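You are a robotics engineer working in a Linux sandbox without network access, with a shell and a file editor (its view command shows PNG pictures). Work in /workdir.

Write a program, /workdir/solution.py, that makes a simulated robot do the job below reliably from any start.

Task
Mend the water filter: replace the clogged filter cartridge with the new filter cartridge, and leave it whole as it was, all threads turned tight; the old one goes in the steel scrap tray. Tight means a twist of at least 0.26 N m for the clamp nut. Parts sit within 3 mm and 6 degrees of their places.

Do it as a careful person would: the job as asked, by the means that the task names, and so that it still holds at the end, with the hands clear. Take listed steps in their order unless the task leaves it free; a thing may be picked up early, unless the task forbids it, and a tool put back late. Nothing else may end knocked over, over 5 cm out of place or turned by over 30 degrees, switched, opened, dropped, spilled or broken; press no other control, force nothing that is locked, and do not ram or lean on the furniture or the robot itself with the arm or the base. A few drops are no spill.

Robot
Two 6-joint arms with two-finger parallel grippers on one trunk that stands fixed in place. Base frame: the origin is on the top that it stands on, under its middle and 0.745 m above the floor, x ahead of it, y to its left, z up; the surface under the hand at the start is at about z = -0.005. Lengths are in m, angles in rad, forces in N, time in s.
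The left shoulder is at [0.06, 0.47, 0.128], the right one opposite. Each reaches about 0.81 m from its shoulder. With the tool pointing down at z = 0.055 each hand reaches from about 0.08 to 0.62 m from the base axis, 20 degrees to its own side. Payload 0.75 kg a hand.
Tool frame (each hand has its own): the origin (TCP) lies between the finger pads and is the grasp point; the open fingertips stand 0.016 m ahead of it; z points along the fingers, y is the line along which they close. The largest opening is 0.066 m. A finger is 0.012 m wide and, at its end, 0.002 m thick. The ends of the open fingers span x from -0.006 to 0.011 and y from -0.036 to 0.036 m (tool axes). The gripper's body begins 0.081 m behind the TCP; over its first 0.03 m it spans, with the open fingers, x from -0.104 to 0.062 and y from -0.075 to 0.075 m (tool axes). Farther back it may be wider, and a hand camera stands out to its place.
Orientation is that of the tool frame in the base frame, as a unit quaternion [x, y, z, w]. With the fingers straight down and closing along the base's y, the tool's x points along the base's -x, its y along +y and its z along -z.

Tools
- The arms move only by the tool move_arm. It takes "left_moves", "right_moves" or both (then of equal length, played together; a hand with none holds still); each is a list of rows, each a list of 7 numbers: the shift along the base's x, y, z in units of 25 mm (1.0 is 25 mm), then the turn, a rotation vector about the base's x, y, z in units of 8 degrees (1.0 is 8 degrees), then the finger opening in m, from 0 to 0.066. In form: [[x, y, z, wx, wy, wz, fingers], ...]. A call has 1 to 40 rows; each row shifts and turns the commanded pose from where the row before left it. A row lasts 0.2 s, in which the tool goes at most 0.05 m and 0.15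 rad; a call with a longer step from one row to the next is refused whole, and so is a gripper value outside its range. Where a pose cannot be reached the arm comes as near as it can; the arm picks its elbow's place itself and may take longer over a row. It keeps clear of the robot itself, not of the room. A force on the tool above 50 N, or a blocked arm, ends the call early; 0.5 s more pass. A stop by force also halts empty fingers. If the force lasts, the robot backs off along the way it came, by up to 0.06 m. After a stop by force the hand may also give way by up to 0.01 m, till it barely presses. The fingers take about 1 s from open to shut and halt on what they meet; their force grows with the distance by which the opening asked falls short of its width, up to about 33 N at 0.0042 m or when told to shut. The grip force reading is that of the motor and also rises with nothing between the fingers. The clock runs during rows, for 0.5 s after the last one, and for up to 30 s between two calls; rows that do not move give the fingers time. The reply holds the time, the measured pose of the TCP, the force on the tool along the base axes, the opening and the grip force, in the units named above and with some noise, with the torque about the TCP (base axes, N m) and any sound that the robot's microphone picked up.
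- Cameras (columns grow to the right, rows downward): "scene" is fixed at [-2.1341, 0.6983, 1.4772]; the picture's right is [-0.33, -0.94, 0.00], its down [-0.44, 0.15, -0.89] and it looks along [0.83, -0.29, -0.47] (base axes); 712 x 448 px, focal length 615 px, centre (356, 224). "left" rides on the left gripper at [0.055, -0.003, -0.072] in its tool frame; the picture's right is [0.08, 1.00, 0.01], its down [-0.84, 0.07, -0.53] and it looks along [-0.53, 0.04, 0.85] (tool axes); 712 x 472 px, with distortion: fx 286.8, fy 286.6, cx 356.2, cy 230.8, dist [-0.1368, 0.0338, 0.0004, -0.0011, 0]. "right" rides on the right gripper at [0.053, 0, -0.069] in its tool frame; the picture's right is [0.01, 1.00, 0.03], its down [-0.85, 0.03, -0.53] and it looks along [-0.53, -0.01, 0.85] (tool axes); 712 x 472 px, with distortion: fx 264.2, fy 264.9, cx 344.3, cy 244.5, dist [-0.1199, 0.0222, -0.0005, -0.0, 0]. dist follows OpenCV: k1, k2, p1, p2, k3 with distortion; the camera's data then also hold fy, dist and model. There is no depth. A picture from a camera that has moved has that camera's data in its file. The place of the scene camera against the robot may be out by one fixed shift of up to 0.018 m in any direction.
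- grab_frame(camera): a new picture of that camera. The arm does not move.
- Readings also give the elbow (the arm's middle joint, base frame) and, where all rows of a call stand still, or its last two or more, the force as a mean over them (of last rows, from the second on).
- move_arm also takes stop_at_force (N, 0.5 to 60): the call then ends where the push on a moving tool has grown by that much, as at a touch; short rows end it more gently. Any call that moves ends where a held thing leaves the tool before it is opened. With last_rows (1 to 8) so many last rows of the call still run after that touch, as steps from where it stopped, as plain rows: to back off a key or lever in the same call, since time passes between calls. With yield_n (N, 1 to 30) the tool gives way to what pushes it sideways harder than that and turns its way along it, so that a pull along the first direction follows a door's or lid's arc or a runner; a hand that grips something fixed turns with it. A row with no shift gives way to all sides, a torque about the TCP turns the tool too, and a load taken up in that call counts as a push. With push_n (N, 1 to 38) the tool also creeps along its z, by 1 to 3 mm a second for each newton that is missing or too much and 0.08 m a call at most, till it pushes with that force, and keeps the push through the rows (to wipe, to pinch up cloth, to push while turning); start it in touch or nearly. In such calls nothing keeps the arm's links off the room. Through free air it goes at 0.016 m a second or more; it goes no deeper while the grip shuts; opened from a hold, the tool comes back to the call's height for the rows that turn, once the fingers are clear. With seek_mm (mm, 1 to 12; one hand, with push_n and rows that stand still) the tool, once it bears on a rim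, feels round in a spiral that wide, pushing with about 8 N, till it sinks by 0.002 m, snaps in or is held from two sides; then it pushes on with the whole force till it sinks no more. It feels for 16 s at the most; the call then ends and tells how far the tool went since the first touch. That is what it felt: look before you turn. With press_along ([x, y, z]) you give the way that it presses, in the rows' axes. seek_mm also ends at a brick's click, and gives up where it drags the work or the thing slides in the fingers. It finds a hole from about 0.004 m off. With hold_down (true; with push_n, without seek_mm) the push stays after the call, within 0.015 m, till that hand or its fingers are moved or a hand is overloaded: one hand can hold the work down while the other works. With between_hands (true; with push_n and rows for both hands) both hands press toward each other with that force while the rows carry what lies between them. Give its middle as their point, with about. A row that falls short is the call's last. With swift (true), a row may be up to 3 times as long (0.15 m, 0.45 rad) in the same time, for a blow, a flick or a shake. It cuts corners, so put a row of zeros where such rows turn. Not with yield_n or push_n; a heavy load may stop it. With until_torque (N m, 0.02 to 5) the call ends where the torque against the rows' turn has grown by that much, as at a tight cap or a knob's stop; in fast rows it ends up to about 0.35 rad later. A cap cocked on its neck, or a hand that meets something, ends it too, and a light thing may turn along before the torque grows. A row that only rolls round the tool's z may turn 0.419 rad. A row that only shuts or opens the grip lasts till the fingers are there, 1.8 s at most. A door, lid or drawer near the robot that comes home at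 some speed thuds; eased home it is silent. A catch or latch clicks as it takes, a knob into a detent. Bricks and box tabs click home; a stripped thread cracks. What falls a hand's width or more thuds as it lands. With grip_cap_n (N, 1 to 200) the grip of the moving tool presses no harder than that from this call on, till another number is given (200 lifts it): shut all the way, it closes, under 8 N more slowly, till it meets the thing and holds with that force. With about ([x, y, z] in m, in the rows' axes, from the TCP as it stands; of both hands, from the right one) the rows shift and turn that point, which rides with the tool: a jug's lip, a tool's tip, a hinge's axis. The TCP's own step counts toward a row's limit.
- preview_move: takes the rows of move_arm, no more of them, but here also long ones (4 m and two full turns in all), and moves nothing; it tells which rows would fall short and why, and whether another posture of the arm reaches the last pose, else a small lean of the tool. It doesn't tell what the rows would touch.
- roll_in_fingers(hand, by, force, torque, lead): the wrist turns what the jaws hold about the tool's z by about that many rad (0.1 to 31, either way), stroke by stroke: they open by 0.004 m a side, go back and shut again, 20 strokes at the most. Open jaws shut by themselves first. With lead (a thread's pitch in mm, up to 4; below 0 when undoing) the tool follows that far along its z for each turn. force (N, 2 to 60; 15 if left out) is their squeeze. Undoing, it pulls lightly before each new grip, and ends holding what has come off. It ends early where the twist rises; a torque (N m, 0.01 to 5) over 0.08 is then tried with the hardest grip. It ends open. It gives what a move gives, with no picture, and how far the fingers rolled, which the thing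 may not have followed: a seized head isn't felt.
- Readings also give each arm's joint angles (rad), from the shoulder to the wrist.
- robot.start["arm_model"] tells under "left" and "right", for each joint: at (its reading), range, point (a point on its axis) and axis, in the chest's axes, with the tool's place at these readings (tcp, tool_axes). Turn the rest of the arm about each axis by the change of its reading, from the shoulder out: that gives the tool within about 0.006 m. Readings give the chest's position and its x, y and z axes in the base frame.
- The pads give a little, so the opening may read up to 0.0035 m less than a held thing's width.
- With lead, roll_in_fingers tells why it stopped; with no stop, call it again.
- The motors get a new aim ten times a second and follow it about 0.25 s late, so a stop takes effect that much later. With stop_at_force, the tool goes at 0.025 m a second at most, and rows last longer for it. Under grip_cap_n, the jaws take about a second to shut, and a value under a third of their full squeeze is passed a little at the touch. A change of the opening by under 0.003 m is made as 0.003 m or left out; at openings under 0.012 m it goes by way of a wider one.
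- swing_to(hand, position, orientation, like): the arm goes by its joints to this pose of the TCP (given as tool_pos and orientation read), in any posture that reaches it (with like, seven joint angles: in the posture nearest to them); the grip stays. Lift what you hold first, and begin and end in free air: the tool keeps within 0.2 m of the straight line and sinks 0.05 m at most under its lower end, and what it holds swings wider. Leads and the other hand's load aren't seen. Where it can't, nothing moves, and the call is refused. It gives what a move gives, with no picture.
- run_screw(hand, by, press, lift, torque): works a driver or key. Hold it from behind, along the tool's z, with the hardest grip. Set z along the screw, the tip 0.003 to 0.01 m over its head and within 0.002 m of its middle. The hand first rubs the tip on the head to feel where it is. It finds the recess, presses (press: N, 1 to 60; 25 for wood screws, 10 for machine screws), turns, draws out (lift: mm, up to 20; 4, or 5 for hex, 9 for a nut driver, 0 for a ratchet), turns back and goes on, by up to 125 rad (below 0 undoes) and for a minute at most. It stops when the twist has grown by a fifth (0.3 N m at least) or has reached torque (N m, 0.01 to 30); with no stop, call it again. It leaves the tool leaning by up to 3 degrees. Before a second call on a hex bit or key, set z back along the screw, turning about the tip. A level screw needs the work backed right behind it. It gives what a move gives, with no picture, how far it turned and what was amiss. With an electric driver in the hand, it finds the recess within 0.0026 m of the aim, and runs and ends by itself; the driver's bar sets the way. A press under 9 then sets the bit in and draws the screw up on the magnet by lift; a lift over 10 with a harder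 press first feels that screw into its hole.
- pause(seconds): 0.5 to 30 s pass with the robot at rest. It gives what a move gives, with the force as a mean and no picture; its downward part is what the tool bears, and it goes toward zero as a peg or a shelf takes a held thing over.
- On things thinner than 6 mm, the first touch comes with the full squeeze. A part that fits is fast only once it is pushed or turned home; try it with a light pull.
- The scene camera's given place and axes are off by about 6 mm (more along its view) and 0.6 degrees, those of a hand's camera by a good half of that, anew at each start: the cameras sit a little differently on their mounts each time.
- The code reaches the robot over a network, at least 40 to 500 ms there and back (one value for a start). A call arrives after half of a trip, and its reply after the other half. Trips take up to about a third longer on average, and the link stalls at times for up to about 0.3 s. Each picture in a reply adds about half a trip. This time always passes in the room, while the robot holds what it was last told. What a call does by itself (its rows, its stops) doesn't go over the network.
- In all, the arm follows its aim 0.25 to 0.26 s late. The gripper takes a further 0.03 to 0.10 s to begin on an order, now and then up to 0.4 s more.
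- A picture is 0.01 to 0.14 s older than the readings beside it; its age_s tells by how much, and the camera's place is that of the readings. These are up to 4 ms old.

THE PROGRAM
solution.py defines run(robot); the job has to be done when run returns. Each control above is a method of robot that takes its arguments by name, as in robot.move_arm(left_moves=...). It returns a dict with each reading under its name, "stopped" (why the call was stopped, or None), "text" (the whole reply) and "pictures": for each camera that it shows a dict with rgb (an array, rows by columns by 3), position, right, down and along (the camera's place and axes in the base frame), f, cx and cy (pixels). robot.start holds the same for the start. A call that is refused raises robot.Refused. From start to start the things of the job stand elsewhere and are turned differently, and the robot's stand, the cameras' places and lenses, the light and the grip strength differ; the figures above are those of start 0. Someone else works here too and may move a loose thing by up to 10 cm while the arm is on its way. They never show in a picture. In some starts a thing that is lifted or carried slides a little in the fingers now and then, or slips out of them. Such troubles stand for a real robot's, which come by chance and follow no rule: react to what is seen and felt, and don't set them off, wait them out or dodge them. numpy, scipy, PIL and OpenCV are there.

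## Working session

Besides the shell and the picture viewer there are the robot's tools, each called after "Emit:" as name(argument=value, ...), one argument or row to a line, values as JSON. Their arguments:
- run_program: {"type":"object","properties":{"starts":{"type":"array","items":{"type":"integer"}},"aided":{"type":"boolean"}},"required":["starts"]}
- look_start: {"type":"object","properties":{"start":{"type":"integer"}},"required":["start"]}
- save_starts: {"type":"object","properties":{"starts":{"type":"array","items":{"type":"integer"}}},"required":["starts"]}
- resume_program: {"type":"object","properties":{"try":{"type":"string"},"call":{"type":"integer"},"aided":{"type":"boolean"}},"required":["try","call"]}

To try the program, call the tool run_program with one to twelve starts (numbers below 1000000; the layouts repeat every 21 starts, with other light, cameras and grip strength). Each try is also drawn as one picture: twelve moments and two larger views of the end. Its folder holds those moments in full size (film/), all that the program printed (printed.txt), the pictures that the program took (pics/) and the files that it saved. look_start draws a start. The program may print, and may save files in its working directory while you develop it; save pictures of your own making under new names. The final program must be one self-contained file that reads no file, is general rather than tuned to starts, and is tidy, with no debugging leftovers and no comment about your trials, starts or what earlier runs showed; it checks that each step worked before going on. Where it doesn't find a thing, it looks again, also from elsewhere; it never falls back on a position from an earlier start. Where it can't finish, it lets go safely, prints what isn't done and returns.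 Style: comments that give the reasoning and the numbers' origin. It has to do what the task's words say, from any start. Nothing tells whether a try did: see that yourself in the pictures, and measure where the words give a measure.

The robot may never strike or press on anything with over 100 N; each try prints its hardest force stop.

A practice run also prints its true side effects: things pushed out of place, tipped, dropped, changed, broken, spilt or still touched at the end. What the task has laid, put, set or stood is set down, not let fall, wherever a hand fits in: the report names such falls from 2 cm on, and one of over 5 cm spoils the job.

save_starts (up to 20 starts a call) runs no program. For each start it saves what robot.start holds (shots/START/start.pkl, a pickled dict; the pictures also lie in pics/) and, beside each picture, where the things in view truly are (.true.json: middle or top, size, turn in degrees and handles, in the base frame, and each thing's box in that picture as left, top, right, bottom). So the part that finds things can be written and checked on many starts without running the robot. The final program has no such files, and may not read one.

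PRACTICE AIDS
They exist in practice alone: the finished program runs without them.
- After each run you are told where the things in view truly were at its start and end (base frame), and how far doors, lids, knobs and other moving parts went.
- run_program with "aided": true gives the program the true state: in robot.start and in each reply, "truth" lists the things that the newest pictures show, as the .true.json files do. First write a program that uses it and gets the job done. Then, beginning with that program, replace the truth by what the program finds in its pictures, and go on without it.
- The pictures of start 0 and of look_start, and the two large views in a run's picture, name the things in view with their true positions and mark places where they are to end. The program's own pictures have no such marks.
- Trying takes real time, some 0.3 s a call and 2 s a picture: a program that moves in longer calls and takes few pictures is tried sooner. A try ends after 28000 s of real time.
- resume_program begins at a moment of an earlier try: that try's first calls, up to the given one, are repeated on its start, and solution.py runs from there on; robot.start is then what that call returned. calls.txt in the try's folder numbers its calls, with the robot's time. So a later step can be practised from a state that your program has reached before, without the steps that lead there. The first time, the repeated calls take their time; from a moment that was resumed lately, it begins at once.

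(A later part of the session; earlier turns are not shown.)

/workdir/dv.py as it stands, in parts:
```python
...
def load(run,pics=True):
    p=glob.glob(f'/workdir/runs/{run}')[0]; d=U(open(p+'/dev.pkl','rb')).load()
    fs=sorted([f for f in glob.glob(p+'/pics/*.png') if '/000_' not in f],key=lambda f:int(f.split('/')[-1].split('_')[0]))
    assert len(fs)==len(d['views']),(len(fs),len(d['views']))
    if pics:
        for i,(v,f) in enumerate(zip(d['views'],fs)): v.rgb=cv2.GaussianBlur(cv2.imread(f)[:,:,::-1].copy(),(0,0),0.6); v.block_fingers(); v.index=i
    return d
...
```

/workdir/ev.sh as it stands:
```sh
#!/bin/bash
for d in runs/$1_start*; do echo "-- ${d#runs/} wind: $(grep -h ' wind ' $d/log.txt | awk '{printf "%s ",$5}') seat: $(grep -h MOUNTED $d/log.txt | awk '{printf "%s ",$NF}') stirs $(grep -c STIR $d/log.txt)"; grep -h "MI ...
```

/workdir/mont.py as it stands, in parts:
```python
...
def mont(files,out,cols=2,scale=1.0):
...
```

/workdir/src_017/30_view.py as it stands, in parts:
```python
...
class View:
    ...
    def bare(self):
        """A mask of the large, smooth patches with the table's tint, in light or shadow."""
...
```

```bash
cd /workdir && ./ev.sh 018 120 6; cut -c1-200 runs/018_start112/log.txt | tail -75
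```

```text
-- 018_start102 wind: 0.52 0.72  seat: 0.2 0.4 1.3 0.2 0.0  stirs 2
-- 018_start112 wind:  seat:  stirs 0
[126 v26] MISHAP the left hand was stopped: stopped in row 14 (left hand): the force on the tool passed its limit at 50 
[127 v26] SHORT left [-16.2 6.2 -38.4] [ 3.4045 4.9284 -2.7401] [-5.7 4.6 36.6]
[127 v26] MISHAP the left hand fell short of its aim
[128 v26] MISHAP the left hand was stopped: stopped in row 5 (left hand): the force on the tool passed its limit at 65 N
[129 v26] SHORT left [-18.7 7.2 -37. ] [ 3.51 5.1648 -2.5138] [-5.3 2.3 38.2]
[129 v26] MISHAP the left hand fell short of its aim
-- 018_start113 wind: 0.39 0.54 0.64  seat: -1.0 -1.8 -0.5 0.8 -0.7  stirs 0
-- 018_start114 wind: 0.37 0.44 0.50 0.60  seat: 0.9 -0.7 0.7 -0.6 -0.6  stirs 2
-- 018_start115 wind: 0.13 0.09 0.14 0.26 0.35 0.42 0.47 0.51 0.59  seat: 1.3 -0.2 -0.5 0.1 -0.4  stirs 0
-- 018_start116 wind: 0.35 0.41 0.53 0.58  seat: 1.6 0.2 0.2 1.0 1.2  stirs 0
-- 018_start117 wind: 0.44 0.49 0.64  seat: 1.7 -0.5 1.3 1.5 0.5  stirs 5
-- 018_start118 wind: 0.38 0.45 0.60  seat: 0.5 -0.5 0.6 -0.1 0.0  stirs 0
-- 018_start119 wind: 0.45 0.56 0.67  seat: 0.9 0.7 -0.1 -0.7 -0.7  stirs 6
-- 018_start120 wind: 0.34 0.40 0.46 0.56 0.61  seat: 1.2 -0.2 0.2 -0.5 0.0  stirs 0
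-- 018_start121 wind: 0.27 0.21 0.36 0.51 0.57 0.67  seat: 0.5 -0.5 -1.4 -1.2 -0.2  stirs 0
-- 018_start122 wind: 0.52 0.62  seat: -0.1 -0.6 0.4 0.4 0.8  stirs 0
[203 v37] MISHAP the clogged cartridge slipped out of the fingers
[125 292s v26]   travel left [332.6 160.   56.3] 0 cost 0.10 height 0.216
[126 298s v26]   STOPPED left stopped in row 14 (left hand): the force on the tool passed its limit at 50 N (the readings are from after the stop); the commanded pose is now the measured one [  0.2  -
[126 298s v26] MISHAP the left hand was stopped: stopped in row 14 (left hand): the force on the tool passed its limit at 50 N (the readings are from after the stop); the commanded pose is now the mea
[126 298s v26] ===== park ['sealing collar']
[126 298s v26]   place sealing collar 0.55 [330.  160.   -2.7] 275
[126 298s v26]   travel left [332.6 160.   56.3] 0 cost 0.00 height 0.101
[127 301s v26]   SHORT left [-16.2   6.2 -38.4] [ 3.4045  4.9284 -2.7401] [-5.7  4.6 36.6]
[127 301s v26] MISHAP the left hand fell short of its aim
[127 301s v26] ===== park ['sealing collar']
[127 301s v26]   place sealing collar 0.55 [330.  160.   -2.7] 275
[127 301s v26]   travel left [332.6 160.   56.3] 0 cost 0.00 height 0.095
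[128 304s v26]   STOPPED left stopped in row 5 (left hand): the force on the tool passed its limit at 65 N (the readings are from after the stop); the commanded pose is now the measured one [-10.7   3
[128 304s v26] MISHAP the left hand was stopped: stopped in row 5 (left hand): the force on the tool passed its limit at 65 N (the readings are from after the stop); the commanded pose is now the meas
[128 304s v26] ===== park ['sealing collar']
[128 304s v26]   place sealing collar 0.55 [330.  160.   -2.7] 275
[128 304s v26]   travel left [332.6 160.   56.3] 0 cost 0.00 height 0.100
[129 308s v26]   SHORT left [-18.7   7.2 -37. ] [ 3.51    5.1648 -2.5138] [-5.3  2.3 38.2]
[129 308s v26] MISHAP the left hand fell short of its aim
[129 308s v26] ===== park ['sealing collar']
[129 308s v26]   place sealing collar 0.55 [330.  160.   -2.7] 275
[129 308s v26]   travel left [332.6 160.   56.3] 0 cost 0.00 height 0.094
[130 311s v26]   STOPPED left stopped in row 5 (left hand): the force on the tool passed its limit at 67 N (the readings are from after the stop); the commanded pose is now the measured one [-12.    2
[130 311s v26] MISHAP the left hand was stopped: stopped in row 5 (left hand): the force on the tool passed its limit at 67 N (the readings are from after the stop); the commanded pose is now the meas
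[130 311s v26] ===== park ['sealing collar']
[130 311s v26]   place sealing collar 0.55 [330.  160.   -2.7] 275
[130 311s v26]   travel left [332.6 160.   56.3] 0 cost 0.00 height 0.098
[131 314s v26]   SHORT left [-17.6   6.5 -37.3] [ 3.1976  4.6923 -1.6994] [-4.4  2.6 33.8]
[131 314s v26] MISHAP the left hand fell short of its aim
[131 314s v26] Traceback (most recent call last):
  File "solution.py", line 1836, in run
    job.work()
    ~~~~~~~~^^
  File "solution.py", line 1818, in work
    self.attempt(step, *parts)
    ~~~~~~~~~~~~^^^^^^^^^^^^^^
  File "solution.py", line 1800, in attempt
    raise Trouble(reason)
<run_path>.Trouble: the left hand fell short of its aim

[131 314s v26] ===== put_away ['']
[131 314s v26]   place sealing collar 0.55 [330.  160.   -2.7] 275
[131 314s v26]   travel left [332.6 160.   56.3] 0 cost 0.00 height 0.094
[132 317s v26]   STOPPED left stopped in row 5 (left hand): the force on the tool passed its limit at 66 N (the readings are from after the stop); the commanded pose is now the measured one [-13.3   3
[132 317s v26] MISHAP the left hand was stopped: stopped in row 5 (left hand): the force on the tool passed its limit at 66 N (the readings are from after the stop); the commanded pose is now the meas
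[132 317s v26] ===== put_away ['']
[132 317s v26]   place sealing collar 0.55 [330.  160.   -2.7] 275
[132 317s v26]   travel left [332.6 160.   56.3] 0 cost 0.00 height 0.097
[133 321s v26]   SHORT left [-20.1   8.7 -36.8] [ 3.2871  5.0388 -2.5107] [-2.9  0.7 37.2]
[133 321s v26] MISHAP the left hand fell short of its aim
[133 321s v26] ===== put_away ['']
[133 321s v26]   place sealing collar 0.55 [330.  160.   -2.7] 275
[133 321s v26]   travel left [332.6 160.   56.3] 0 cost 0.00 height 0.094
[134 324s v26]   STOPPED left stopped in row 5 (left hand): the force on the tool passed its limit at 72 N (the readings are from after the stop); the commanded pose is now the measured one [-15.2   1
[134 324s v26] MISHAP the left hand was stopped: stopped in row 5 (left hand): the force on the tool passed its limit at 72 N (the readings are from after the stop); the commanded pose is now the meas
[134 324s v26] ===== put_away ['']
[134 324s v26]   place sealing collar 0.55 [330.  160.   -2.7] 275
[134 324s v26]   travel left [332.6 160.   56.3] 0 cost 0.00 height 0.097
[135 328s v26]   SHORT left [-20.6   7.8 -37. ] [ 3.4159  4.9335 -1.5887] [-2.   1.1 36.2]
[135 328s v26] MISHAP the left hand fell short of its aim
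[135 328s v26] ===== put_away ['']
[135 328s v26]   place sealing collar 0.55 [330.  160.   -2.7] 275
[135 328s v26]   travel left [332.6 160.   56.3] 0 cost 0.00 height 0.094
[136 331s v26]   STOPPED left stopped in row 5 (left hand): the force on the tool passed its limit at 68 N (the readings are from after the stop); the commanded pose is now the measured one [-16.8   1
[136 331s v26] MISHAP the left hand was stopped: stopped in row 5 (left hand): the force on the tool passed its limit at 68 N (the readings are from after the stop); the commanded pose is now the meas
[136 331s v26] ===== put_away ['']
[136 331s v26]   place sealing collar 0.55 [330.  160.   -2.7] 275
[136 331s v26]   travel left [332.6 160.   56.3] 0 cost 0.00 height 0.096
[137 334s v26]   SHORT left [-20.2   6.8 -37. ] [ 3.3106  4.815  -1.3581] [ 0.2  1.5 36. ]
[137 334s v26] MISHAP the left hand fell short of its aim
[137 334s v26] ===== put_away ['']
[137 334s v26] ===== back_off ['']
[137 334s v26] ===== travel ['', '']
[137 334s v26]   travel left [220. 290. 350.] 0 cost 0.00 height 0.350
[138 339s v26]   SHORT left [15.4 -4.2 30.9] [-3.4133 -4.8852  0.6547] [ 2.4 -3.4  2.1]
[139 342s v26] cpu 44.801066837
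```

View /workdir/runs/018_start112/film.png

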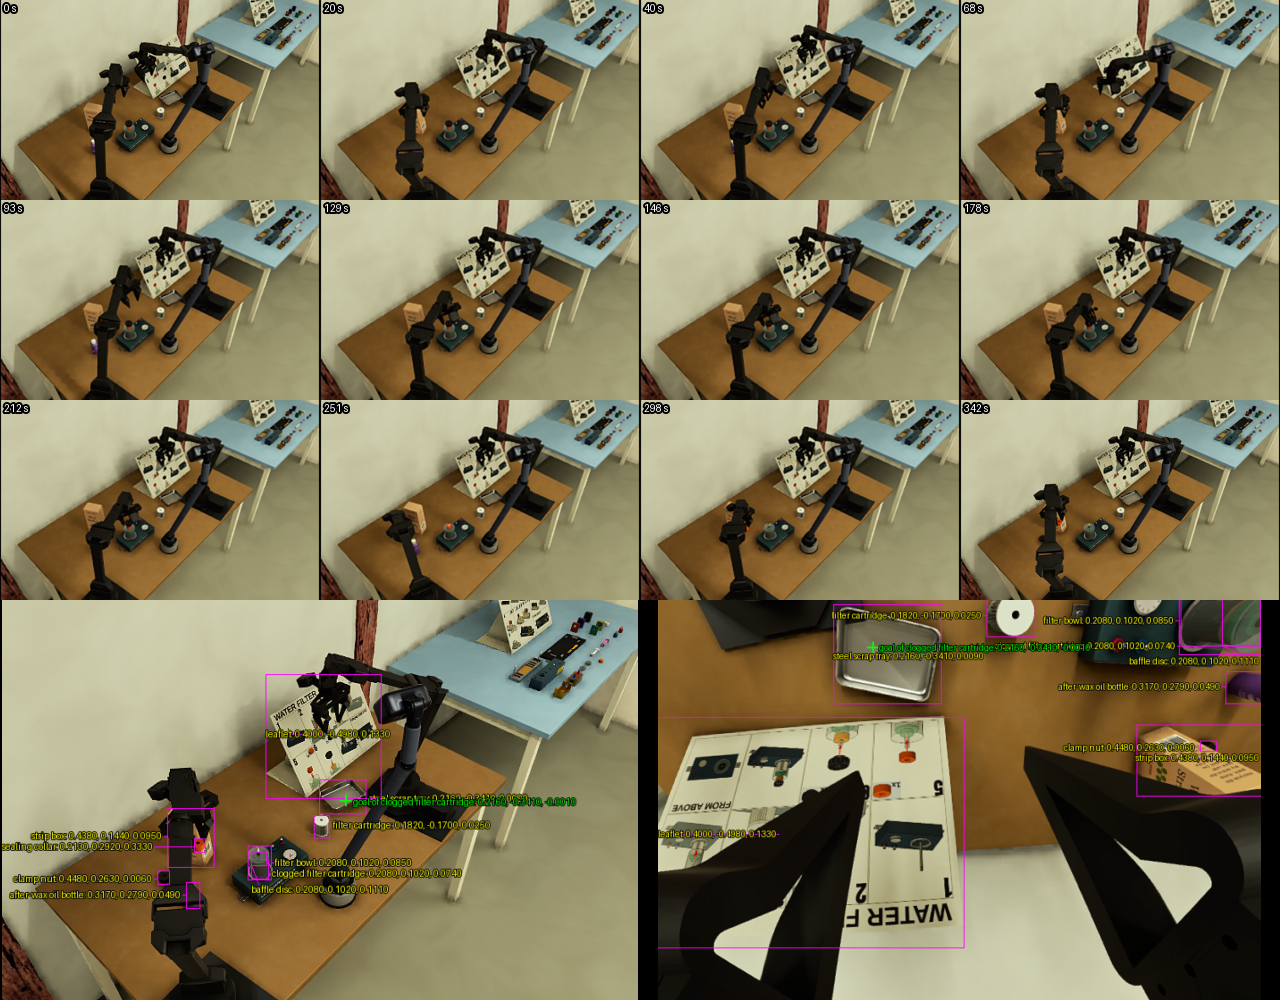

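```bash
cd /workdir && cat src/40_arm.py
```

```text
# --------------------------------------------------------------------- arms

OPEN = 0.066
TIPS = 0.016        # from the TCP to the fingertips
STIFFNESS = 2000    # N/m, measured by pressing on the table
TOUCH = 3.5         # N; five times the noise of a force reading


class Arm:
    """One arm. All poses that go in and out are true ones: readings with the fitted errors added."""
    JOINTS = [0, 1, 3, 4, 5, 6]                 # the third of the seven readings is no joint
    # What may be wrong, and by about how much: the six joints' zeros (rad), their sag (rad for
    # each m of lever), and the camera's place (m) and turn (rad) on its bracket.
    ERROR_SPREAD = np.r_[0.015, 0.015, 0.015, 0.04, 0.04, 0.04, 0.01, 0.01, 0.01, 0.01,
                         0.002, 0.002, 0.004, 0.005, 0.005, 0.005]

    def __init__(self, robot, side):
        self.robot, self.side = robot, side
        self.sign = 1 if side == 'left' else -1
        model = robot.start['arm_model'][side]
        self.chest = frame(robot.start['chest position'])
        self.zero, self.limits, self.points, self.axes = (
            np.array(model[key])[self.JOINTS] for key in ('at', 'range', 'point', 'axis'))
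        self.tool_at_zero = frame(model['tcp'], rotation_vector(np.transpose(model['tool_axes'])))
        self.shoulder = carry(self.chest, self.points[1])
        self.wrist = carry(inv(self.tool_at_zero), self.points[4])
        self.length = norm(self.points[2] - self.points[1]) + norm(self.points[4] - self.points[2])
        self.errors = np.zeros(len(self.ERROR_SPREAD))
        self.note(robot.start)
        self.command, self.fingers = self.reading, OPEN
        self.drags = collections.deque([2.0], 9)    # the joints' friction (N) in the last free descents
        self.told_mount = inv(self.reading) @ View.told_pose(robot.start['pictures'][side])
        self.table_looks = None
        self.part = self.held = None            # what the fingers hold, and its pose in the tool frame

    def note(self, reply):
        side = self.side
        self.reply = reply
        self.reading = frame(reply[side + '_tool_pos'], Rotation.from_quat(reply[side + '_orientation']).as_rotvec())
        self.joints = np.array(reply[side + '_joint angles'])[self.JOINTS]
        self.opening = reply[side + '_opening']
        self.force = np.array(reply[side + '_ft_force'])
        self.twist = -self.reading[:3, 2] @ reply[side + '_wrist_torque']

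    def kinematics(self, joints):
        """The tool's pose, its Jacobian and a point on each joint's axis."""
        pose, axes, points = self.chest, [], []
        for axis, point, angle in zip(self.axes, self.points, joints - self.zero):
            axes.append(pose[:3, :3] @ axis)
            points.append(carry(pose, point))
            turn = frame(turn=axis * angle)
            turn[:3, 3] = point - turn[:3, :3] @ point
            pose = pose @ turn
        pose = pose @ self.tool_at_zero
        return pose, np.c_[np.cross(axes, pose[:3, 3] - points), axes].T, np.array(points)

    def corrected(self, reading, jacobian, errors=None):
        errors = self.errors if errors is None else errors
        # The Jacobian's third row is the lever with which weight at the tool turns each joint.
        angles = errors[:6] - np.r_[0, errors[6:10], 0] * jacobian[2]
        pose = reading
        for column, angle in zip(jacobian.T[::-1], angles[::-1]):
            pivot = reading[:3, 3] + np.cross(column[3:], column[:3])
            turn = frame(turn=column[3:] * angle)
            turn[:3, 3] = pivot - turn[:3, :3] @ pivot
            pose = turn @ pose
        return pose

    def mount(self, errors=None):
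        """The camera's pose in the tool frame."""
        errors = self.errors if errors is None else errors
        return self.told_mount @ frame(errors[10:13], errors[13:16])

    @property
    def pose(self):
        return self.corrected(self.reading, self.kinematics(self.joints)[1])

    @property
    def slant(self):
        """How far the held part's top is turned from the palm toward the camera's side."""
        return np.arctan2(self.held[0, 2], -self.held[2, 2])

    def bearing(self, pose):
        away = pose[:2, 3] - self.shoulder[:2]
        return np.arctan2(away[1], away[0])

    def wrist_turn(self, pose):
        return wrapped(heading(pose) - self.bearing(pose))

    def overreach(self, pose):
        """How much farther out a pose lies than the arm reaches with its elbow still 30 degrees bent."""
        away = carry(pose, self.wrist) - self.shoulder
        return norm(away[:2]) - np.sqrt(max((self.length * np.cos(15 * DEG)) ** 2 - away[2] ** 2, 0))

    def within_reach(self, pose):
        return stepped(pose, np.r_[unit(self.shoulder[:2] - pose[:2, 3]) * max(self.overreach(pose), 0), 0])

    def posture(self, pose):
        """The joint readings at which the tool truly has this pose, or nearly so at a joint's end."""
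        joints = np.array([-self.sign * self.bearing(pose), 0.2, 1.5, 0, 1.4, self.sign * self.wrist_turn(pose)])
        for _ in range(40):
            reading, jacobian, _ = self.kinematics(joints)
            miss = gap(pose, self.corrected(reading, jacobian))
            joints[5] = wrapped(joints[5])
            allowed = np.clip(joints, self.limits[:, 0] + 0.03, self.limits[:, 1] - 0.03)
            if norm(miss) < 1e-4 and norm(joints - allowed) < 0.2:
                return allowed
            step = np.linalg.solve(jacobian.T @ jacobian + 1e-5 * np.eye(6), jacobian.T @ miss)
            joints = joints + step / max(1, 2 * np.abs(step).max())
        raise OutOfReach('the %s hand cannot reach %s' % (self.side, pose[:3, 3].round(3)))

    def way(self, poses, pace=0.03):
        """Poses a row apart along straight lines, turning the way round that the wrist's range allows."""
        way = poses[:1]
        for start, end in zip(poses, poses[1:]):
            spin = self.bearing(end) + self.wrist_turn(end) - self.bearing(start) - self.wrist_turn(start)
            rest = gap(stepped(end, (0, 0, 0, 0, 0, -spin)), start)
            count = int(max(norm(rest[:3]) / pace, (abs(spin) + norm(rest[3:])) / 0.14)) + 1
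            way += [stepped(stepped(start, rest * t), (0, 0, 0, 0, 0, spin * t))
                    for t in np.arange(1, count + 1) / count]
        return way

    def look(self):
        view = View(self, self.robot.grab_frame(camera=self.side)['pictures'][self.side])
        if self.part:
            view.covers.append((self.part.shape, inv(self.mount()) @ self.held @ self.part.size))
        keep(view)  #DEV
        return view

    def send(self, steps, **options):
        """Play shifts and turns (m, rad) as rows, keeping track of the commanded pose."""
        rows = [[*(step[:3] / 0.025), *(step[3:] / (8 * DEG)), self.fingers] for step in steps]
        reply = self.robot.move_arm(**{self.side + '_moves': np.array(rows).tolist()}, **options)
        self.note(reply)
        for step in steps:
            self.command = stepped(self.command, step)
        DEV['state'].setdefault('moves', []).append((self.side, DEV['calls'], self.command, self.reading, self.joints, self.force, self.opening, self.twist))  #DEV
        if reply['stopped']:
            log('  STOPPED', self.side, reply['stopped'], mm(self.lag[:3]), self.force)  #DEV
            self.command = self.reading         # the robot, too, goes on from where it got to
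        if self.part and ('left the tool' in str(reply['stopped']) or self.opening < 4 * MM):
            part, self.part = self.part, None
            part.pose, part.sure, part.lost = self.pose @ self.held, False, True
            raise Mishap('the %s slipped out of the fingers' % part.name)
        return reply['stopped']

    @property
    def lag(self):
        return gap(self.command, self.reading)

    def shift(self, step, pace=0.01):
        """Move by a shift and turn in even rows of at most pace m."""
        step = np.r_[step, np.zeros(6 - len(step))]
        count = min(int(max(norm(step[:3]) / pace, norm(step[3:]) / 0.13)) + 1, 39)
        before = self.reading[2, 3]
        stopped = self.send([step / count] * count + [np.zeros(6)])
        if stopped:
            raise Mishap('the %s hand was stopped: %s' % (self.side, stopped))
        if self.reading[2, 3] - before < min(0.8 * step[2], -1.5 * MM):
            self.drags.append(self.force[2])

    def go(self, *poses):
        """Go through these poses in free air."""
        self.follow(self.way([self.command] + [self.kinematics(self.posture(pose))[0] for pose in poses]))

    def swing(self, pose):
        """Go to a pose in free air with all joints turning evenly, which suits large leans."""
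        postures = np.linspace(self.joints, self.posture(pose), 38)
        self.follow([self.command] + [self.kinematics(joints)[0] for joints in postures])

    def follow(self, way):
        """A lag that friction does not explain may only mean that the robot has changed its
        commanded pose by itself, so the rest of the way is tried once more."""
        for _ in range(2):
            steps = [gap(b, a) for a, b in zip(way, way[1:])] + [np.zeros(6)] * 2
            for first in range(0, len(steps), 40):
                stopped = self.send(steps[first:first + 40])
                if stopped:
                    raise Mishap('the %s hand was stopped: %s' % (self.side, stopped))
            if norm(self.lag[:3]) < 0.03 and norm(self.lag[3:]) < 6 * DEG:
                return
            log('  SHORT', self.side, mm(self.lag[:3]), self.lag[3:] / DEG, self.force)  #DEV
            self.command = self.reading
            way = self.way([self.command, way[-1]], 0.01)
            if norm(self.force) > 15:           # something holds the hand back
                break
        raise OutOfReach('the %s hand fell short of its aim' % self.side)

    def trim(self, pose, within=0.6 * MM, height=1.5 * MM, tries=14):
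        """The joints stick, so nudge the command by what is missing till the readings agree."""
        for _ in range(tries):
            miss = gap(pose, self.pose)
            if norm(miss[:2]) < within and abs(miss[2]) < height and norm(miss[3:5]) < within / 0.06:
                break
            miss[2] *= abs(miss[2]) > height
            self.shift(np.clip(0.7 * miss, -0.02, 0.02))
        miss = gap(pose, self.pose); log('  trim', _, mm(miss[:3]), (miss[3:] / DEG).round(1), 'lag', mm(self.lag[:3]))  #DEV

    def pressed(self, way=DOWN):
        """The force (N) with which something stands against the tool."""
        return -self.force @ way - np.median(self.drags)

    def sink(self, pose, stride=8 * MM, way=DOWN, touch=TOUCH):
        """Go on to a pose in steps, the first ones short, or till a touch. Gives the distance that is left."""
        for count in range(70):
            miss, pressed = gap(pose, self.pose), self.pressed(way)
            left = miss[:3] @ way
            if left < 0.7 * MM or pressed > touch:
                break
            ahead = min(left + 0.5 * MM, 2 * MM if count < 4 or pressed > touch / 2 else stride)
            self.shift(0.5 * miss + np.r_[(ahead - 0.5 * left) * way, 0, 0, 0], 4 * MM)
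        log('  sink', count, mm(miss[:3]), (miss[3:] / DEG).round(1), 'lag', mm(self.lag[:3]), 'pressed %.1f' % pressed, self.force)  #DEV
        return left

    def ease(self, force):
        """Rise by enough to press no harder than this."""
        if self.pressed() > force + 1:
            self.shift((0, 0, (self.pressed() - force) / STIFFNESS))

    def stir(self, radius, lean):
        """Circle twice round the present command, leaning so that the fingers point outward, and come back."""
        angles = np.linspace(0, 4 * np.pi, 21)
        swell = np.minimum(1, np.minimum(angles, angles[::-1]) / np.pi)
        x, y = swell * np.cos(angles), swell * np.sin(angles)
        self.send(list(np.diff(np.c_[radius * x, radius * y, 0 * x, lean * y, -lean * x, 0 * x], axis=0)))

    def release(self):
        """Stop pressing first, or the hand would dive when the fingers open."""
        self.part = None
        self.ease(-1)
        self.grip(self.opening + 0.02)

    def grip(self, opening):
        """The fingers may begin 0.5 s late and take 1 s; six rows and the pause after them cover that."""
        self.fingers = float(np.clip(opening, 0, OPEN))
        self.send([np.zeros(6)] * 6)

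    def seize(self, part, width):
        """Shut the fingers on a part; they set it square and in the middle. The pads give by up to 4 mm."""
        self.grip(0)
        log('  grip', part.name, mm(self.opening - width))  #DEV
        if not -6 * MM < self.opening - width < 3 * MM:
            raise Mishap('the fingers missed the %s' % part.name)
        seen = inv(self.pose) @ part.pose
        self.part, self.held = part, frame(seen[:3, 3] * (1, 0, 1), (0, np.arctan2(seen[0, 2], seen[2, 2]), 0))

    def roll(self, angle, pace=0.4, **options):
        """Turn the last joint alone; counterclockwise seen from above."""
        count = int(abs(angle) / pace) + 1
        return self.send([np.r_[0, 0, 0, -self.command[:3, 2] * angle / count]] * count + [np.zeros(6)], **options)
```

```bash
cd /workdir && cat src/30_view.py; cat t11.py hm.py dv.py
```

```text
# ------------------------------------------------------------------- seeing

class View:
    """One picture of a hand camera, with the arm's readings at that moment."""

    def __init__(self, arm, picture):
        self.arm, self.reading, self.joints, self.opening = arm, arm.reading, arm.joints, arm.opening
        self.rgb = cv2.GaussianBlur(np.array(picture['rgb'], np.uint8), (0, 0), 0.6)
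        self.focal = np.array([picture['f'], picture.get('fy', picture['f'])])
        self.centre = np.array([picture['cx'], picture['cy']]) - 0.5    # array indices name pixel middles
        self.distortion = picture.get('dist', np.zeros(5))
        self.told = self.told_pose(picture)
        self.jacobian = arm.kinematics(self.joints)[1]
        self.covers = []            # (shape, its pose in the camera frame) of things that hide others
        self.block_fingers()

    @staticmethod
    def told_pose(picture):
        axes = np.c_[picture['right'], picture['down'], picture['along']]
        return frame(picture['position'], rotation_vector(axes))

    def tool(self, errors=None):
        """The true pose of the tool. The camera's data give the reading with more digits."""
        return self.arm.corrected(self.told @ inv(self.arm.told_mount), self.jacobian, errors)

    def camera(self, errors=None):
        return self.tool(errors) @ self.arm.mount(errors)

    def pixels(self, points):
        """Where points of the camera frame are in the picture; far outside, if it can't show them."""
        depth = np.maximum(points[..., 2], 1e-4)
        x, y = np.clip(points[..., 0] / depth, -3, 3), np.clip(points[..., 1] / depth, -3, 3)
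        k1, k2, p1, p2, k3 = self.distortion
        r = x * x + y * y
        gain = np.where(r < 3.5, 1 + r * (k1 + r * (k2 + r * k3)), 2)
        bent = np.stack([x * gain + 2 * p1 * x * y + p2 * (r + 2 * x * x),
                         y * gain + 2 * p2 * x * y + p1 * (r + 2 * y * y)], -1)
        return bent * self.focal + self.centre

    def block_fingers(self):
        self.mount = self.arm.mount()
        self.blocked = np.zeros(self.rgb.shape[:2], np.uint8)
        for side in (-1, 1):
            hull = Fingers(self.opening).placed(Fingers.HULL, side)
            points = carry(inv(self.mount), np.linspace(hull[:, None], hull[None], 9).reshape(-1, 3))
            points = points[norm(points[:, :2], axis=1) < 1.85 * points[:, 2]]
            cv2.fillConvexPoly(self.blocked, cv2.convexHull(self.pixels(points).astype(np.int32)), 1)
        self.blocked = cv2.dilate(self.blocked, np.ones((9, 9), np.uint8))

    def inside(self, pixels):
        height, width = self.blocked.shape
        return np.all((pixels > 3) & (pixels < (width - 4, height - 4)), axis=-1)

    def shows(self, pixels):
        inside = self.inside(pixels)
        column, row = np.moveaxis(np.where(inside[..., None], pixels, 0).astype(int), -1, 0)
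        return inside & (self.blocked[row, column] == 0)

    def project(self, points):
        """The pixels of points in the base frame."""
        return self.pixels(carry(inv(self.camera()), points))

    def colours(self, pixels):
        return cv2.remap(self.rgb, pixels.astype(np.float32), None, cv2.INTER_LINEAR,
                         borderMode=cv2.BORDER_REPLICATE).astype(np.float32)

    def tints(self, points):
        return np.diff(np.log(self.colours(self.project(points)) + 8), axis=2)

    def looks(self):
        """For each pixel two figures of tint and one of brightness, and how fast its colour changes."""
        soft = np.log(cv2.GaussianBlur(self.rgb.astype(np.float32), (0, 0), 1.4) + 8)
        slope = np.hypot(cv2.Sobel(soft, -1, 1, 0), cv2.Sobel(soft, -1, 0, 1)).max(2) / 8
        return np.dstack([-np.diff(soft, axis=2), soft.mean(2)]), slope

    def bare(self):
        """A mask of the large, smooth patches with the table's tint, in light or shadow."""
        (looks, slope), usual = self.looks(), self.arm.table_looks
        depth = looks[..., :2] @ usual[:2] / (usual[:2] @ usual[:2])     # sheen pales it, shadow deepens it
        hue = looks[..., :2] @ unit(usual[1::-1] * (1, -1))
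        alike = (np.abs(hue) < 0.09) & (np.abs(depth - 1.05) < 0.55) & (looks[..., 2] < usual[2] + 0.6)
        mask = cv2.erode((alike & (slope < 0.05) & (self.blocked == 0)).astype(np.uint8), np.ones((3, 3)))
        _, labels, statistics, _ = cv2.connectedComponentsWithStats(mask, connectivity=4)
        return mask * (statistics[:, cv2.CC_STAT_AREA] > 1500)[labels]

    def sees_table_through(self, points):
        return cv2.remap(self.bare, self.project(points).astype(np.float32), None, cv2.INTER_NEAREST) > 0

    def outline(self, shape, pose):
        """The visible edge points of a shape (pose: in the camera frame), their pixels and normals."""
        rows = shape.outline(inv(pose)[:3, 3])
        points = carry(pose, rows[:, :3])
        pixels = self.pixels(points)
        along = unit(self.pixels(carry(pose, rows[:, :3] + 1e-4 * rows[:, 3:])) - pixels)
        # The camera looks out from between the pads' planes, so the fingers hide nothing in there.
        between = np.abs(carry(self.mount, points)[:, 1]) < self.opening / 2 + 3 * MM
        seen = np.where(between | isinstance(shape, Fingers), self.inside(pixels), self.shows(pixels))
        seen &= ~self.covered(points, but=shape)
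        return rows[seen, :3], pixels[seen], along[seen, ::-1] * (-1, 1)

    def covered(self, points, but=None):
        """Which points of the camera frame lie behind one of the covers."""
        hidden = np.zeros(len(points), bool)
        for cover, place in self.covers:
            if cover is not but:
                back = inv(place)
                hidden |= cover.hides(carry(back, points), back[:3, 3], 1.5 * MM)
        return hidden

    def edges(self, pixels, normals, reach):
        """For each point, how far along its normal the clearest edge lies, and its strength."""
        steps = np.arange(-reach - 1, reach + 1.1, 0.5)
        lines = pixels[:, None] + steps[:, None] * normals[:, None]
        beside = normals[:, None, ::-1] * (-1, 1)
        profile = sum(self.colours(lines + k * beside) for k in (-1, 0, 1)) / 3
        slope = norm(profile[:, 2:] - profile[:, :-2], axis=2)
        before, here, after, steps = slope[:, :-2], slope[:, 1:-1], slope[:, 2:], steps[2:-2]
        peaks = here * ((here >= before) & (here >= after))
        best = np.arange(len(pixels)), np.argmax(peaks * np.exp(-0.5 * (steps / reach) ** 2), axis=1)
        bend = np.minimum(before[best] - 2 * here[best] + after[best], -1e-6)
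        return steps[best[1]] + 0.25 * np.clip((before[best] - after[best]) / bend, -1, 1), peaks[best]

    def edge_maps(self, border):
        """For eight directions: how much of an edge with that normal lies at or beside each pixel."""
        soft = cv2.GaussianBlur(self.rgb.astype(np.float32), (0, 0), 0.8)
        dx, dy = cv2.Sobel(soft, -1, 1, 0, scale=1 / 8), cv2.Sobel(soft, -1, 0, 1, scale=1 / 8)
        xx, xy, yy = (dx * dx).sum(2), (dx * dy).sum(2), (dy * dy).sum(2)
        maps = []
        for angle in np.arange(8) * np.pi / 8:
            c, s = float(np.cos(angle)), float(np.sin(angle))
            across = np.abs(c * c * xx + 2 * c * s * xy + s * s * yy)
            edge = np.clip((np.sqrt(across) - 1.5 * np.sqrt(np.abs(xx + yy - across))) / 8, 0, 1)
            edge = cv2.GaussianBlur(cv2.dilate(edge, np.ones((3, 3))), (0, 0), 1.2)
            edge[self.blocked > 0] = 0.2        # what is hidden speaks neither for nor against
            maps.append(np.pad(edge, border, constant_values=0.2))
        return maps

    def slide(self, shape, guesses, reach):
        """Slide the outline of each guessed pose (base frame) over the picture, by up to reach pixels.
        Gives, best first: the score (0 to 1), the guess, and the guess swung round the camera to
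        where it matched."""
        maps, camera, found = self.edge_maps(reach), self.camera(), []
        back = inv(camera)
        for guess in guesses:
            points, pixels, normals = self.outline(shape, back @ guess)
            if len(points) < 30:
                continue
            kinds = np.round(np.arctan2(normals[:, 1], normals[:, 0]) * 8 / np.pi).astype(int) % 8
            score = sum(maps[kind][row:row + 2 * reach + 1, column:column + 2 * reach + 1]
                        for (column, row), kind in zip(np.round(pixels).astype(int), kinds)) / len(points)
            shift = np.array(np.unravel_index(score.argmax(), score.shape))[::-1] - reach
            found.append((score.max(), guess, carry(back @ guess, points).mean(0), shift))
        for score, guess, middle, shift in sorted(found, key=lambda entry: -entry[0]):
            swing = np.cross(unit(middle), self.ray(self.pixels(middle) + shift))
            yield score, guess, camera @ frame(turn=swing) @ back @ guess

    def ray(self, pixel):
        point = np.r_[(pixel - self.centre) / self.focal, 1]
        for _ in range(8):
            point[:2] += (pixel - self.pixels(point)) / self.focal
        return unit(point)


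Fit = collections.namedtuple('Fit', 'values support count')


def fit(sightings, poses, start, spread, reaches=(6, 4, 3, 2), prior=None, guesses=None):
    """Adjust some values till the shapes' outlines lie on the pictures' edges.

    sightings: pairs of view and shape. poses(values): each shape's pose in its camera frame.
    The values are drawn toward `prior` as far as `spread` says. Edges are sought within each
    of the reaches (pixels) in turn, at first round the `guesses` if there are any.
    Support is, for each sighting, the share of its outline that found an edge."""
    values, spread = np.array(start, float), np.array(spread, float)
    prior = values.copy() if prior is None else prior
    for reach in reaches:
        matches = []
        for (view, shape), pose in zip(sightings, guesses or poses(values)):
            points, pixels, normals = view.outline(shape, pose)
            shift, strength = view.edges(pixels, normals, reach) if len(points) else np.zeros((2, 0))
            matches.append((view, points, pixels + shift[:, None] * normals, normals, strength > 3))
        found = np.concatenate([match[4] for match in matches])

        def misses(trial):
            return np.concatenate([((view.pixels(carry(pose, points)) - edge) * normals).sum(1)
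                                   for (view, points, edge, normals, _), pose in zip(matches, poses(trial))])

        # Gauss-Newton. Edges far from the outline belong to something else and count little.
        for tolerance in (50, 10, 3) if guesses else (reach / 3, reach / 4):
            miss = misses(values)
            slopes = np.array([misses(values + step) - miss for step in np.diag(spread * 1e-3)]) * 1e3
            weighted = slopes * found / (1 + (miss / tolerance) ** 2)
            values -= spread * np.linalg.solve(weighted @ slopes.T + np.eye(len(values)),
                                               weighted @ miss + (values - prior) / spread)
        guesses = None
    counts = [len(match[1]) for match in matches]
    hits = np.split(found & (np.abs(misses(values)) < 1), np.cumsum(counts)[:-1])
    return Fit(values, np.array([hit.sum() / max(len(hit), 1) for hit in hits]), np.array(counts))


# offline scan after each slip: t11.py run [nviews]
import sys,dv,re,time
from dv import *
COL=dict(nut=lambda r, g, b: (g < 70) & (r < 1.5 * b + 8),collar=lambda r, g, b: (r > 2.3 * b) & (r > g),bowl=lambda r, g, b: (r < 1.9 * b) & (g > 45),baffle=lambda r, g, b: (g > 1.4 * r) & (g > b),old=lambda r, g, b: (r > 1.55 * b) & (r > g),new=lambda r, g, b: (r < 1.7 * b) & (g > 45))
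def prepare(r):
    d=load(r); j=d['state']['job']
    for k,f in COL.items(): getattr(j,k).coloured=f
    j.bowl.__class__=Bowl; T=j.table; k=len(T.XS)-len(T.heights); T.heights=np.pad(T.heights,((0,k),(0,0)),"edge"); T.taken=np.pad(T.taken,((0,k),(0,0)),"edge")
    return j,d['views']
if __name__=='__main__':
  r=sys.argv[1]; j,V=prepare(r)
  l=[l for l in open(f'runs/{r}/log.txt') if 'slipped' in l and 'MISHAP' in l][-1]
  i=int(re.search(r' v(\d+)\]',l)[1]); thing=[t for t in j.table.things if t.name in l][0]; thing.sure=False; thing.false_leads=[]; finds=[]; t0=time.time()
  for v in V[i+1:i+1+int(sys.argv[2])]:
    v.fits=[]; v.covers=[c for c in v.covers]
    f=j.scan(v,thing,V[i+1:i+1+int(sys.argv[2])]); finds+=f
    print(v.index,[(round(float(x.score),2),mm(thing.centre(x.pose)).round().tolist(),round(tilt(x.pose)/DEG)) for x in sorted(f,key=lambda x:-x.score)][:4])
  b=thing.backed(finds); DEV['truth']=v.truth
  print(r,thing.name,b and (b[0].score,mm(thing.centre(b[0].pose)),tilt(b[0].pose)/DEG),truth(thing.name),'%.0fs'%(time.time()-t0))
import sys,dv
from dv import *
ims=[]
for r in sorted(glob.glob('runs/'+sys.argv[1])):
    d=load(r[5:],False); j=d['state']['job']; T=j.table
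    h=np.max([T.heights,T.relief(HOUSING,j.housing.pose)]+[T.relief(t.shape,t.pose@t.size) for t in T.things],0)
    im=cv2.applyColorMap((h/0.29*255).clip(0,255).astype('u1'),cv2.COLORMAP_JET); im[h==0]=255; im[(h==0)&T.taken]=200
    im=cv2.resize(im[::-1,::-1],None,fx=2,fy=2,interpolation=0); cv2.putText(im,r[5:],(5,15),0,.5,(255,255,255)); 
    o={t['name']:t for v in d['views'] for t in v.truth or [] if 'centre' in t}
    for n,t in o.items():
        if not any(k in n for k in('cartr','baffle','bowl','collar','nut')):
            p=(int((0.62-t['centre'][1])*400),int((0.62-t['centre'][0])*400)); cv2.circle(im,p,2,(0,0,0),-1); cv2.putText(im,'%d'%(t['size'][2]*100),p,0,.5,(255,0,255),1)
    ims.append(im)
mont(ims,'v/a.png',3)
import pickle,sys,glob
import solution as S
from solution import *
from mont import mont
class U(pickle.Unpickler):
    def persistent_load(s,n): return (lambda *a:True) if n=='fn' else int(n[1:]) if n[0]=='V' and n[1:].isdigit() else getattr(S,n,type(n,(),{}))
def load(run,pics=True):
    p=glob.glob(f'/workdir/runs/{run}')[0]; d=U(open(p+'/dev.pkl','rb')).load()
    fs=sorted([f for f in glob.glob(p+'/pics/*.png') if '/000_' not in f],key=lambda f:int(f.split('/')[-1].split('_')[0]))
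    assert len(fs)==len(d['views']),(len(fs),len(d['views']))
    if pics:
        for i,(v,f) in enumerate(zip(d['views'],fs)): v.rgb=cv2.GaussianBlur(cv2.imread(f)[:,:,::-1].copy(),(0,0),0.6); v.block_fingers(); v.index=i
    return d
def draw(view,items,k=2,crop=None,gamma=1):
    im=cv2.resize((255*(view.rgb[:,:,::-1]/255.)**gamma).astype('u1'),None,fx=k,fy=k,interpolation=cv2.INTER_CUBIC if k>=1 else cv2.INTER_AREA)
    for j,(shape,pose) in enumerate(items):
        for p in view.outline(shape,pose)[1]: cv2.circle(im,tuple(np.round((p+.5)*k-.5).astype(int)),1 if k>=1 else 0,[(0,0,255),(255,0,255),(0,255,255)][j%3],-1)
    if crop: x,y,w,h=[int(a*k) for a in crop];im=im[y:y+h,x:x+w]
    return im
```

```bash
cd /workdir && cat src/50_survey.py | sed -n 1,50p; cat > t17.py <<'E'
# bare masks over survey views
import sys,dv
from dv import *
d=load(sys.argv[1]); V=d['views']; ims=[]
for i in map(int,sys.argv[2].split(',')):
    v=V[i]; v.__dict__.pop('bare',None); im=v.rgb[:,:,::-1].copy()
    cs,_=cv2.findContours(v.bare.astype('u1'),cv2.RETR_LIST,cv2.CHAIN_APPROX_NONE); cv2.drawContours(im,cs,-1,(255,0,0),2)
    im[::8,::8][v.bare[::8,::8]>0]=(255,0,0)
    cv2.putText(im,str(i),(5,30),0,1,(0,0,255),2); ims.append(im)
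mont(ims,'v/a.png',4,0.5)
E
python3 t17.py 018_start112 7,8,9,10,11,12,13,14,15,17,18,19
```

```text
# ------------------------------------------------------- the filter's housing

class Housing:
    """The filter's housing is bolted down, so it also serves to calibrate the arms."""

    def __init__(self, values):
        self.values = np.array(values, float)        # x, y, z, yaw, scale
        self.sightings = []                          # view, shape, its place in the housing's frame

    @staticmethod
    def placed(values):
        return frame(values[:3], (0, 0, values[3]), values[4])

    @property
    def pose(self):
        return self.placed(self.values)

    @property
    def scale(self):
        return self.values[4]

    @property
    def table(self):
        return self.values[2] - HOUSING_HEIGHT * self.scale

    def match(self, view, reach):
        """The whole filter's pose in the camera frame, when the camera's place is only roughly known."""
        guesses = [self.placed(self.values + (0, 0, lift, turn * DEG, 0))
                   for turn in range(-9, 10, 3) for lift in (-0.015, 0, 0.015)]
        pose = inv(view.camera()) @ next(view.slide(WHOLE, guesses, reach), [self.pose])[-1]
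        result = fit([(view, WHOLE)], lambda v: [pose @ frame(v[:3], v[3:])], np.zeros(6),
                     [0.02] * 3 + [0.08] * 3, (8, 6, 4, 3, 2))
        good = result.support[0] if result.count[0] > 150 else 0
        return good, pose @ frame(result.values[:3], result.values[3:])

    @classmethod
    def find(cls, views):
        """Try each blue patch of about the housing's size, either way round."""
        cell = 2 * MM
        xs, ys = np.arange(-0.05, 0.55, cell), np.arange(-0.5, 0.5, cell)
        best = 0.6, None
        for view in views:
            pixels = view.project(grid(xs, ys, HOUSING_HEIGHT))
            red, green, blue = np.moveaxis(cv2.blur(view.colours(pixels), (3, 3)), -1, 0)
            patch = (view.shows(pixels) & (np.maximum(blue, green) > 1.15 * red + 2)).astype(np.uint8)
            patch = cv2.morphologyEx(patch, cv2.MORPH_OPEN, np.ones((3, 3)))
            for contour in cv2.findContours(patch, cv2.RETR_EXTERNAL, cv2.CHAIN_APPROX_SIMPLE)[0]:
                corners = cv2.boxPoints(cv2.minAreaRect(contour))[:, ::-1] * cell + (xs[0], ys[0])
                short, long = sorted((corners[1] - corners[0], corners[2] - corners[1]), key=norm)
                if not (0.16 < norm(long) < 0.27 and 0.08 < norm(short) < 0.16):
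```

View /workdir/v/a.png

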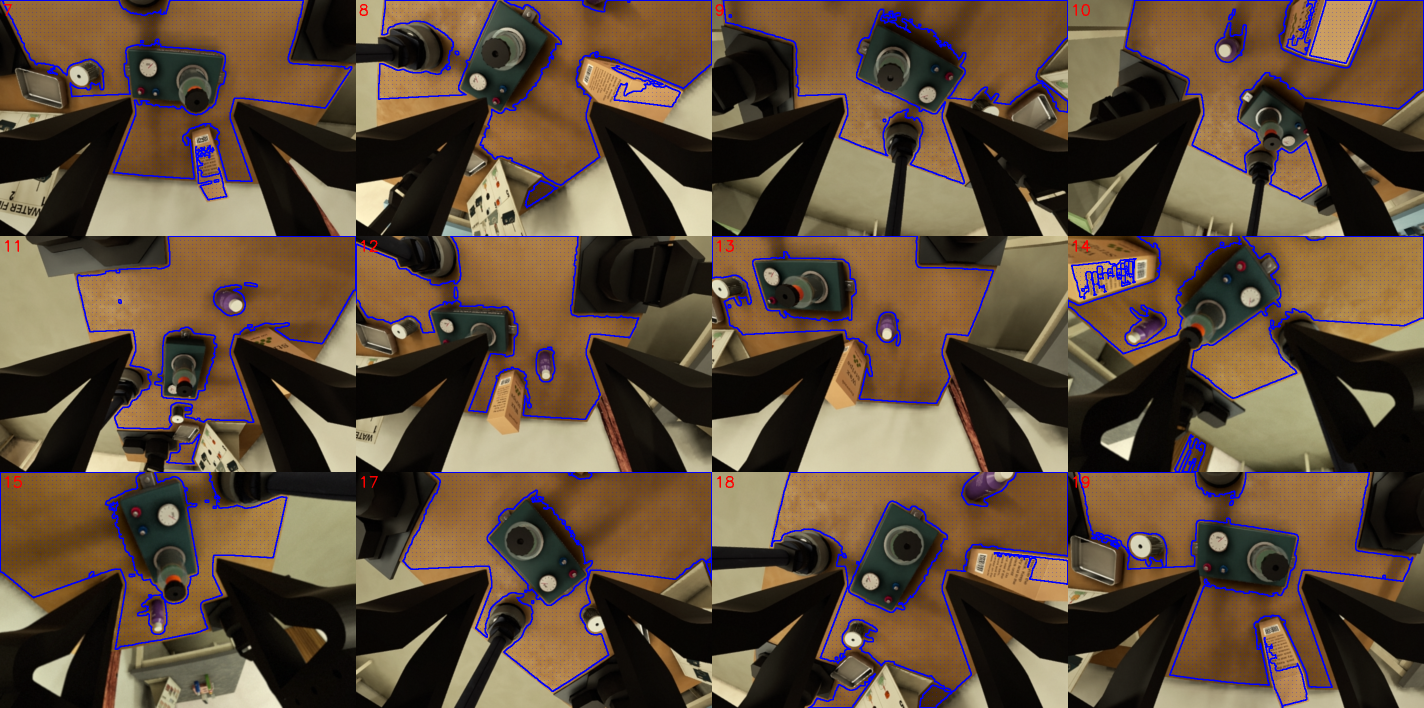

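Emit:
save_starts(
  starts=[102,112,113,114,115,116,117,118,119,120,121,122,200,201,202,203,204,205,206,207],
)

```text
shots/102: start.pkl, pics/000_scene.true.json, pics/000_right.true.json, pics/000_left.true.json
shots/112: start.pkl, pics/000_scene.true.json, pics/000_right.true.json, pics/000_left.true.json
shots/113: start.pkl, pics/000_scene.true.json, pics/000_right.true.json, pics/000_left.true.json
shots/114: start.pkl, pics/000_scene.true.json, pics/000_right.true.json, pics/000_left.true.json
shots/115: start.pkl, pics/000_scene.true.json, pics/000_right.true.json, pics/000_left.true.json
shots/116: start.pkl, pics/000_scene.true.json, pics/000_right.true.json, pics/000_left.true.json
shots/117: start.pkl, pics/000_scene.true.json, pics/000_right.true.json, pics/000_left.true.json
shots/118: start.pkl, pics/000_scene.true.json, pics/000_right.true.json, pics/000_left.true.json
shots/119: start.pkl, pics/000_scene.true.json, pics/000_right.true.json, pics/000_left.true.json
shots/120: start.pkl, pics/000_scene.true.json, pics/000_right.true.json, pics/000_left.true.json
shots/121: start.pkl, pics/000_scene.true.json, pics/000_right.true.json, pics/000_left.true.json
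shots/122: start.pkl, pics/000_scene.true.json, pics/000_right.true.json, pics/000_left.true.json
shots/200: start.pkl, pics/000_scene.true.json, pics/000_right.true.json, pics/000_left.true.json
shots/201: start.pkl, pics/000_scene.true.json, pics/000_right.true.json, pics/000_left.true.json
shots/202: start.pkl, pics/000_scene.true.json, pics/000_right.true.json, pics/000_left.true.json
shots/203: start.pkl, pics/000_scene.true.json, pics/000_right.true.json, pics/000_left.true.json
shots/204: start.pkl, pics/000_scene.true.json, pics/000_right.true.json, pics/000_left.true.json
shots/205: start.pkl, pics/000_scene.true.json, pics/000_right.true.json, pics/000_left.true.json
shots/206: start.pkl, pics/000_scene.true.json, pics/000_right.true.json, pics/000_left.true.json
shots/207: start.pkl, pics/000_scene.true.json, pics/000_right.true.json, pics/000_left.true.json
```

```bash
cd /workdir && ls shots | tr '\n' ' '; ls shots/112 shots/112/pics; python3 -c "
import json;d=json.load(open('shots/112/pics/000_scene.true.json'));print(json.dumps(d)[:200]);print([t for t in (d if isinstance(d,list) else d['things']) if 'strip' in t['name']])"; grep -n "def find_table_looks" -A16 src/50_survey.py
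```

```text
0 1 10 102 11 112 113 114 115 116 117 118 119 12 120 121 122 13 14 15 16 17 18 19 2 200 201 202 203 204 205 206 207 3 4 5 6 7 8 9 shots/112:
pics
start.pkl

shots/112/pics:
000_left.json
000_left.png
000_left.true.json
000_right.json
000_right.png
000_right.true.json
000_scene.json
000_scene.png
000_scene.true.json
{"time_s": 0.0, "things": [{"name": "filter cartridge", "centre": [0.182, -0.17, 0.025], "size": [0.047, 0.047, 0.059], "yaw": 83.0, "tilt": 0, "foot_top_z": [-0.005, 0.054], "box": [349, 241, 366, 26
[]
114:def find_table_looks(arm, views):
115-    """The table has the commonest tint that a camera sees in front of the robot, greys apart."""
116-    samples = []
117-    for view in views:
118-        pixels = view.project(grid(np.arange(0.05, 0.45, 0.01), np.arange(-0.35, 0.35, 0.01), 0))
119-        column, row = pixels[view.shows(pixels)].astype(int).T
120-        samples.append(view.looks()[0][row, column])
121-    samples = np.vstack(samples)
122-    depth = norm(samples[:, :2], axis=1)
123-    usual = np.median(samples[depth > np.median(depth)], axis=0)
124-    for _ in range(3):
125-        usual = np.median(samples[norm((samples - usual)[:, :2], axis=1) < 0.15], axis=0)
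126-    arm.table_looks = usual
127-
128-
```

```bash
cd /workdir && cat > clutter.py <<'E'
import json,glob,collections,sys
OWN=('cartridge','baffle','filter bowl','collar','clamp nut','scrap tray')
def things(s):
    o={}
    for f in glob.glob(f'/workdir/shots/{s}/pics/*.true.json'):
        for t in json.load(open(f))['things']:
            if 'centre' in t: o[t['name']]=t
    return o
if __name__=='__main__':
    import dv
    C=collections.defaultdict(dict)
    for p in glob.glob('shots/*'):
        s=int(p[6:])
        for n,t in things(s).items():
            if not any(k in n for k in OWN): C[n][s]=t
    for r in glob.glob('runs/01[3-6]_*')+glob.glob('runs/009_*'):
        try: d=dv.load(r[5:],False)
        except Exception as e: continue
        for v in d['views'][:20]:
            for t in v.truth or []:
                if 'centre' in t and not any(k in t['name'] for k in OWN): C[t['name']][int(r.split('start')[1])]=t
    for n,o in sorted(C.items()): print(n,list(o.values())[0]['size'],sorted(o)[:8])
E
python3 clutter.py; df -h . | tail -1; du -sh runs
```

```text
after-wax oil bottle [0.04, 0.04, 0.108] [11, 16, 116]
aloe wax refill [0.052, 0.026, 0.107] [13, 207]
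body wrap tub [0.12, 0.12, 0.12] [17, 122, 206]
cream tube [0.063, 0.043, 0.17] [8, 16, 113, 121, 205]
leaflet [0.451, 0.207, 0.285] [0, 1, 2, 3, 4, 5, 6, 7]
lotion bottle [0.056, 0.06, 0.18] [2, 23, 118]
lotion tube [0.048, 0.033, 0.12] [5, 11, 17, 116]
mousse bottle [0.052, 0.058, 0.16] [0]
polish remover pump [0.056, 0.106, 0.149] [8, 9, 13, 18, 19, 30, 40, 50]
pre-wax gel bottle [0.04, 0.04, 0.108] [16, 121, 205]
rose wax refill [0.052, 0.026, 0.107] [2, 5, 10]
washing-up liquid [0.078, 0.05, 0.225] [11, 14, 19, 119, 207]
/dev/vda        252G  7.5G   74G  10% /
4.8G	runs
```

```bash
cd /workdir && python3 - <<'E'
import json,glob
for s in (112,116,200,201,202,203,204):
    print(s,s%21,sorted({t['name'] for f in glob.glob(f'shots/{s}/pics/*.true.json') for t in json.load(open(f))['things']}-{'filter cartridge','baffle disc','filter bowl','sealing collar','clamp nut','clogged filter cartridge','steel scrap tray'}))
E
cat mont.py; python3 mont.py v/a.png 5 0.42 $(for s in 102 112 113 114 115 116 117 118 119 120 121 122 200 201 202 203 204 205 206 207; do echo shots/$s/pics/000_scene.png; done)
```

```text
112 7 ['leaflet']
116 11 ['after-wax oil bottle', 'lotion tube']
200 11 ['leaflet']
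201 12 ['leaflet']
202 13 []
203 14 ['leaflet']
204 15 ['leaflet']
import sys,cv2,numpy as np
def mont(files,out,cols=2,scale=1.0):
    ims=[cv2.imread(f) if isinstance(f,str) else f for f in files]
    h=max(i.shape[0] for i in ims);w=max(i.shape[1] for i in ims)
    rows=(len(ims)+cols-1)//cols
    M=np.zeros((rows*h,cols*w,3),np.uint8)
    for k,i in enumerate(ims):
        i=i.copy()
        if isinstance(files[k],str): cv2.putText(i,files[k][-32:],(5,i.shape[0]-8),0,0.5,(0,255,0),1)
        M[k//cols*h:k//cols*h+i.shape[0],k%cols*w:k%cols*w+i.shape[1]]=i
    if scale!=1: M=cv2.resize(M,None,fx=scale,fy=scale,interpolation=cv2.INTER_AREA if scale<1 else cv2.INTER_CUBIC)
    cv2.imwrite(out,M)
if __name__=='__main__':
    mont(sys.argv[4:],sys.argv[1],int(sys.argv[2]),float(sys.argv[3]))
```

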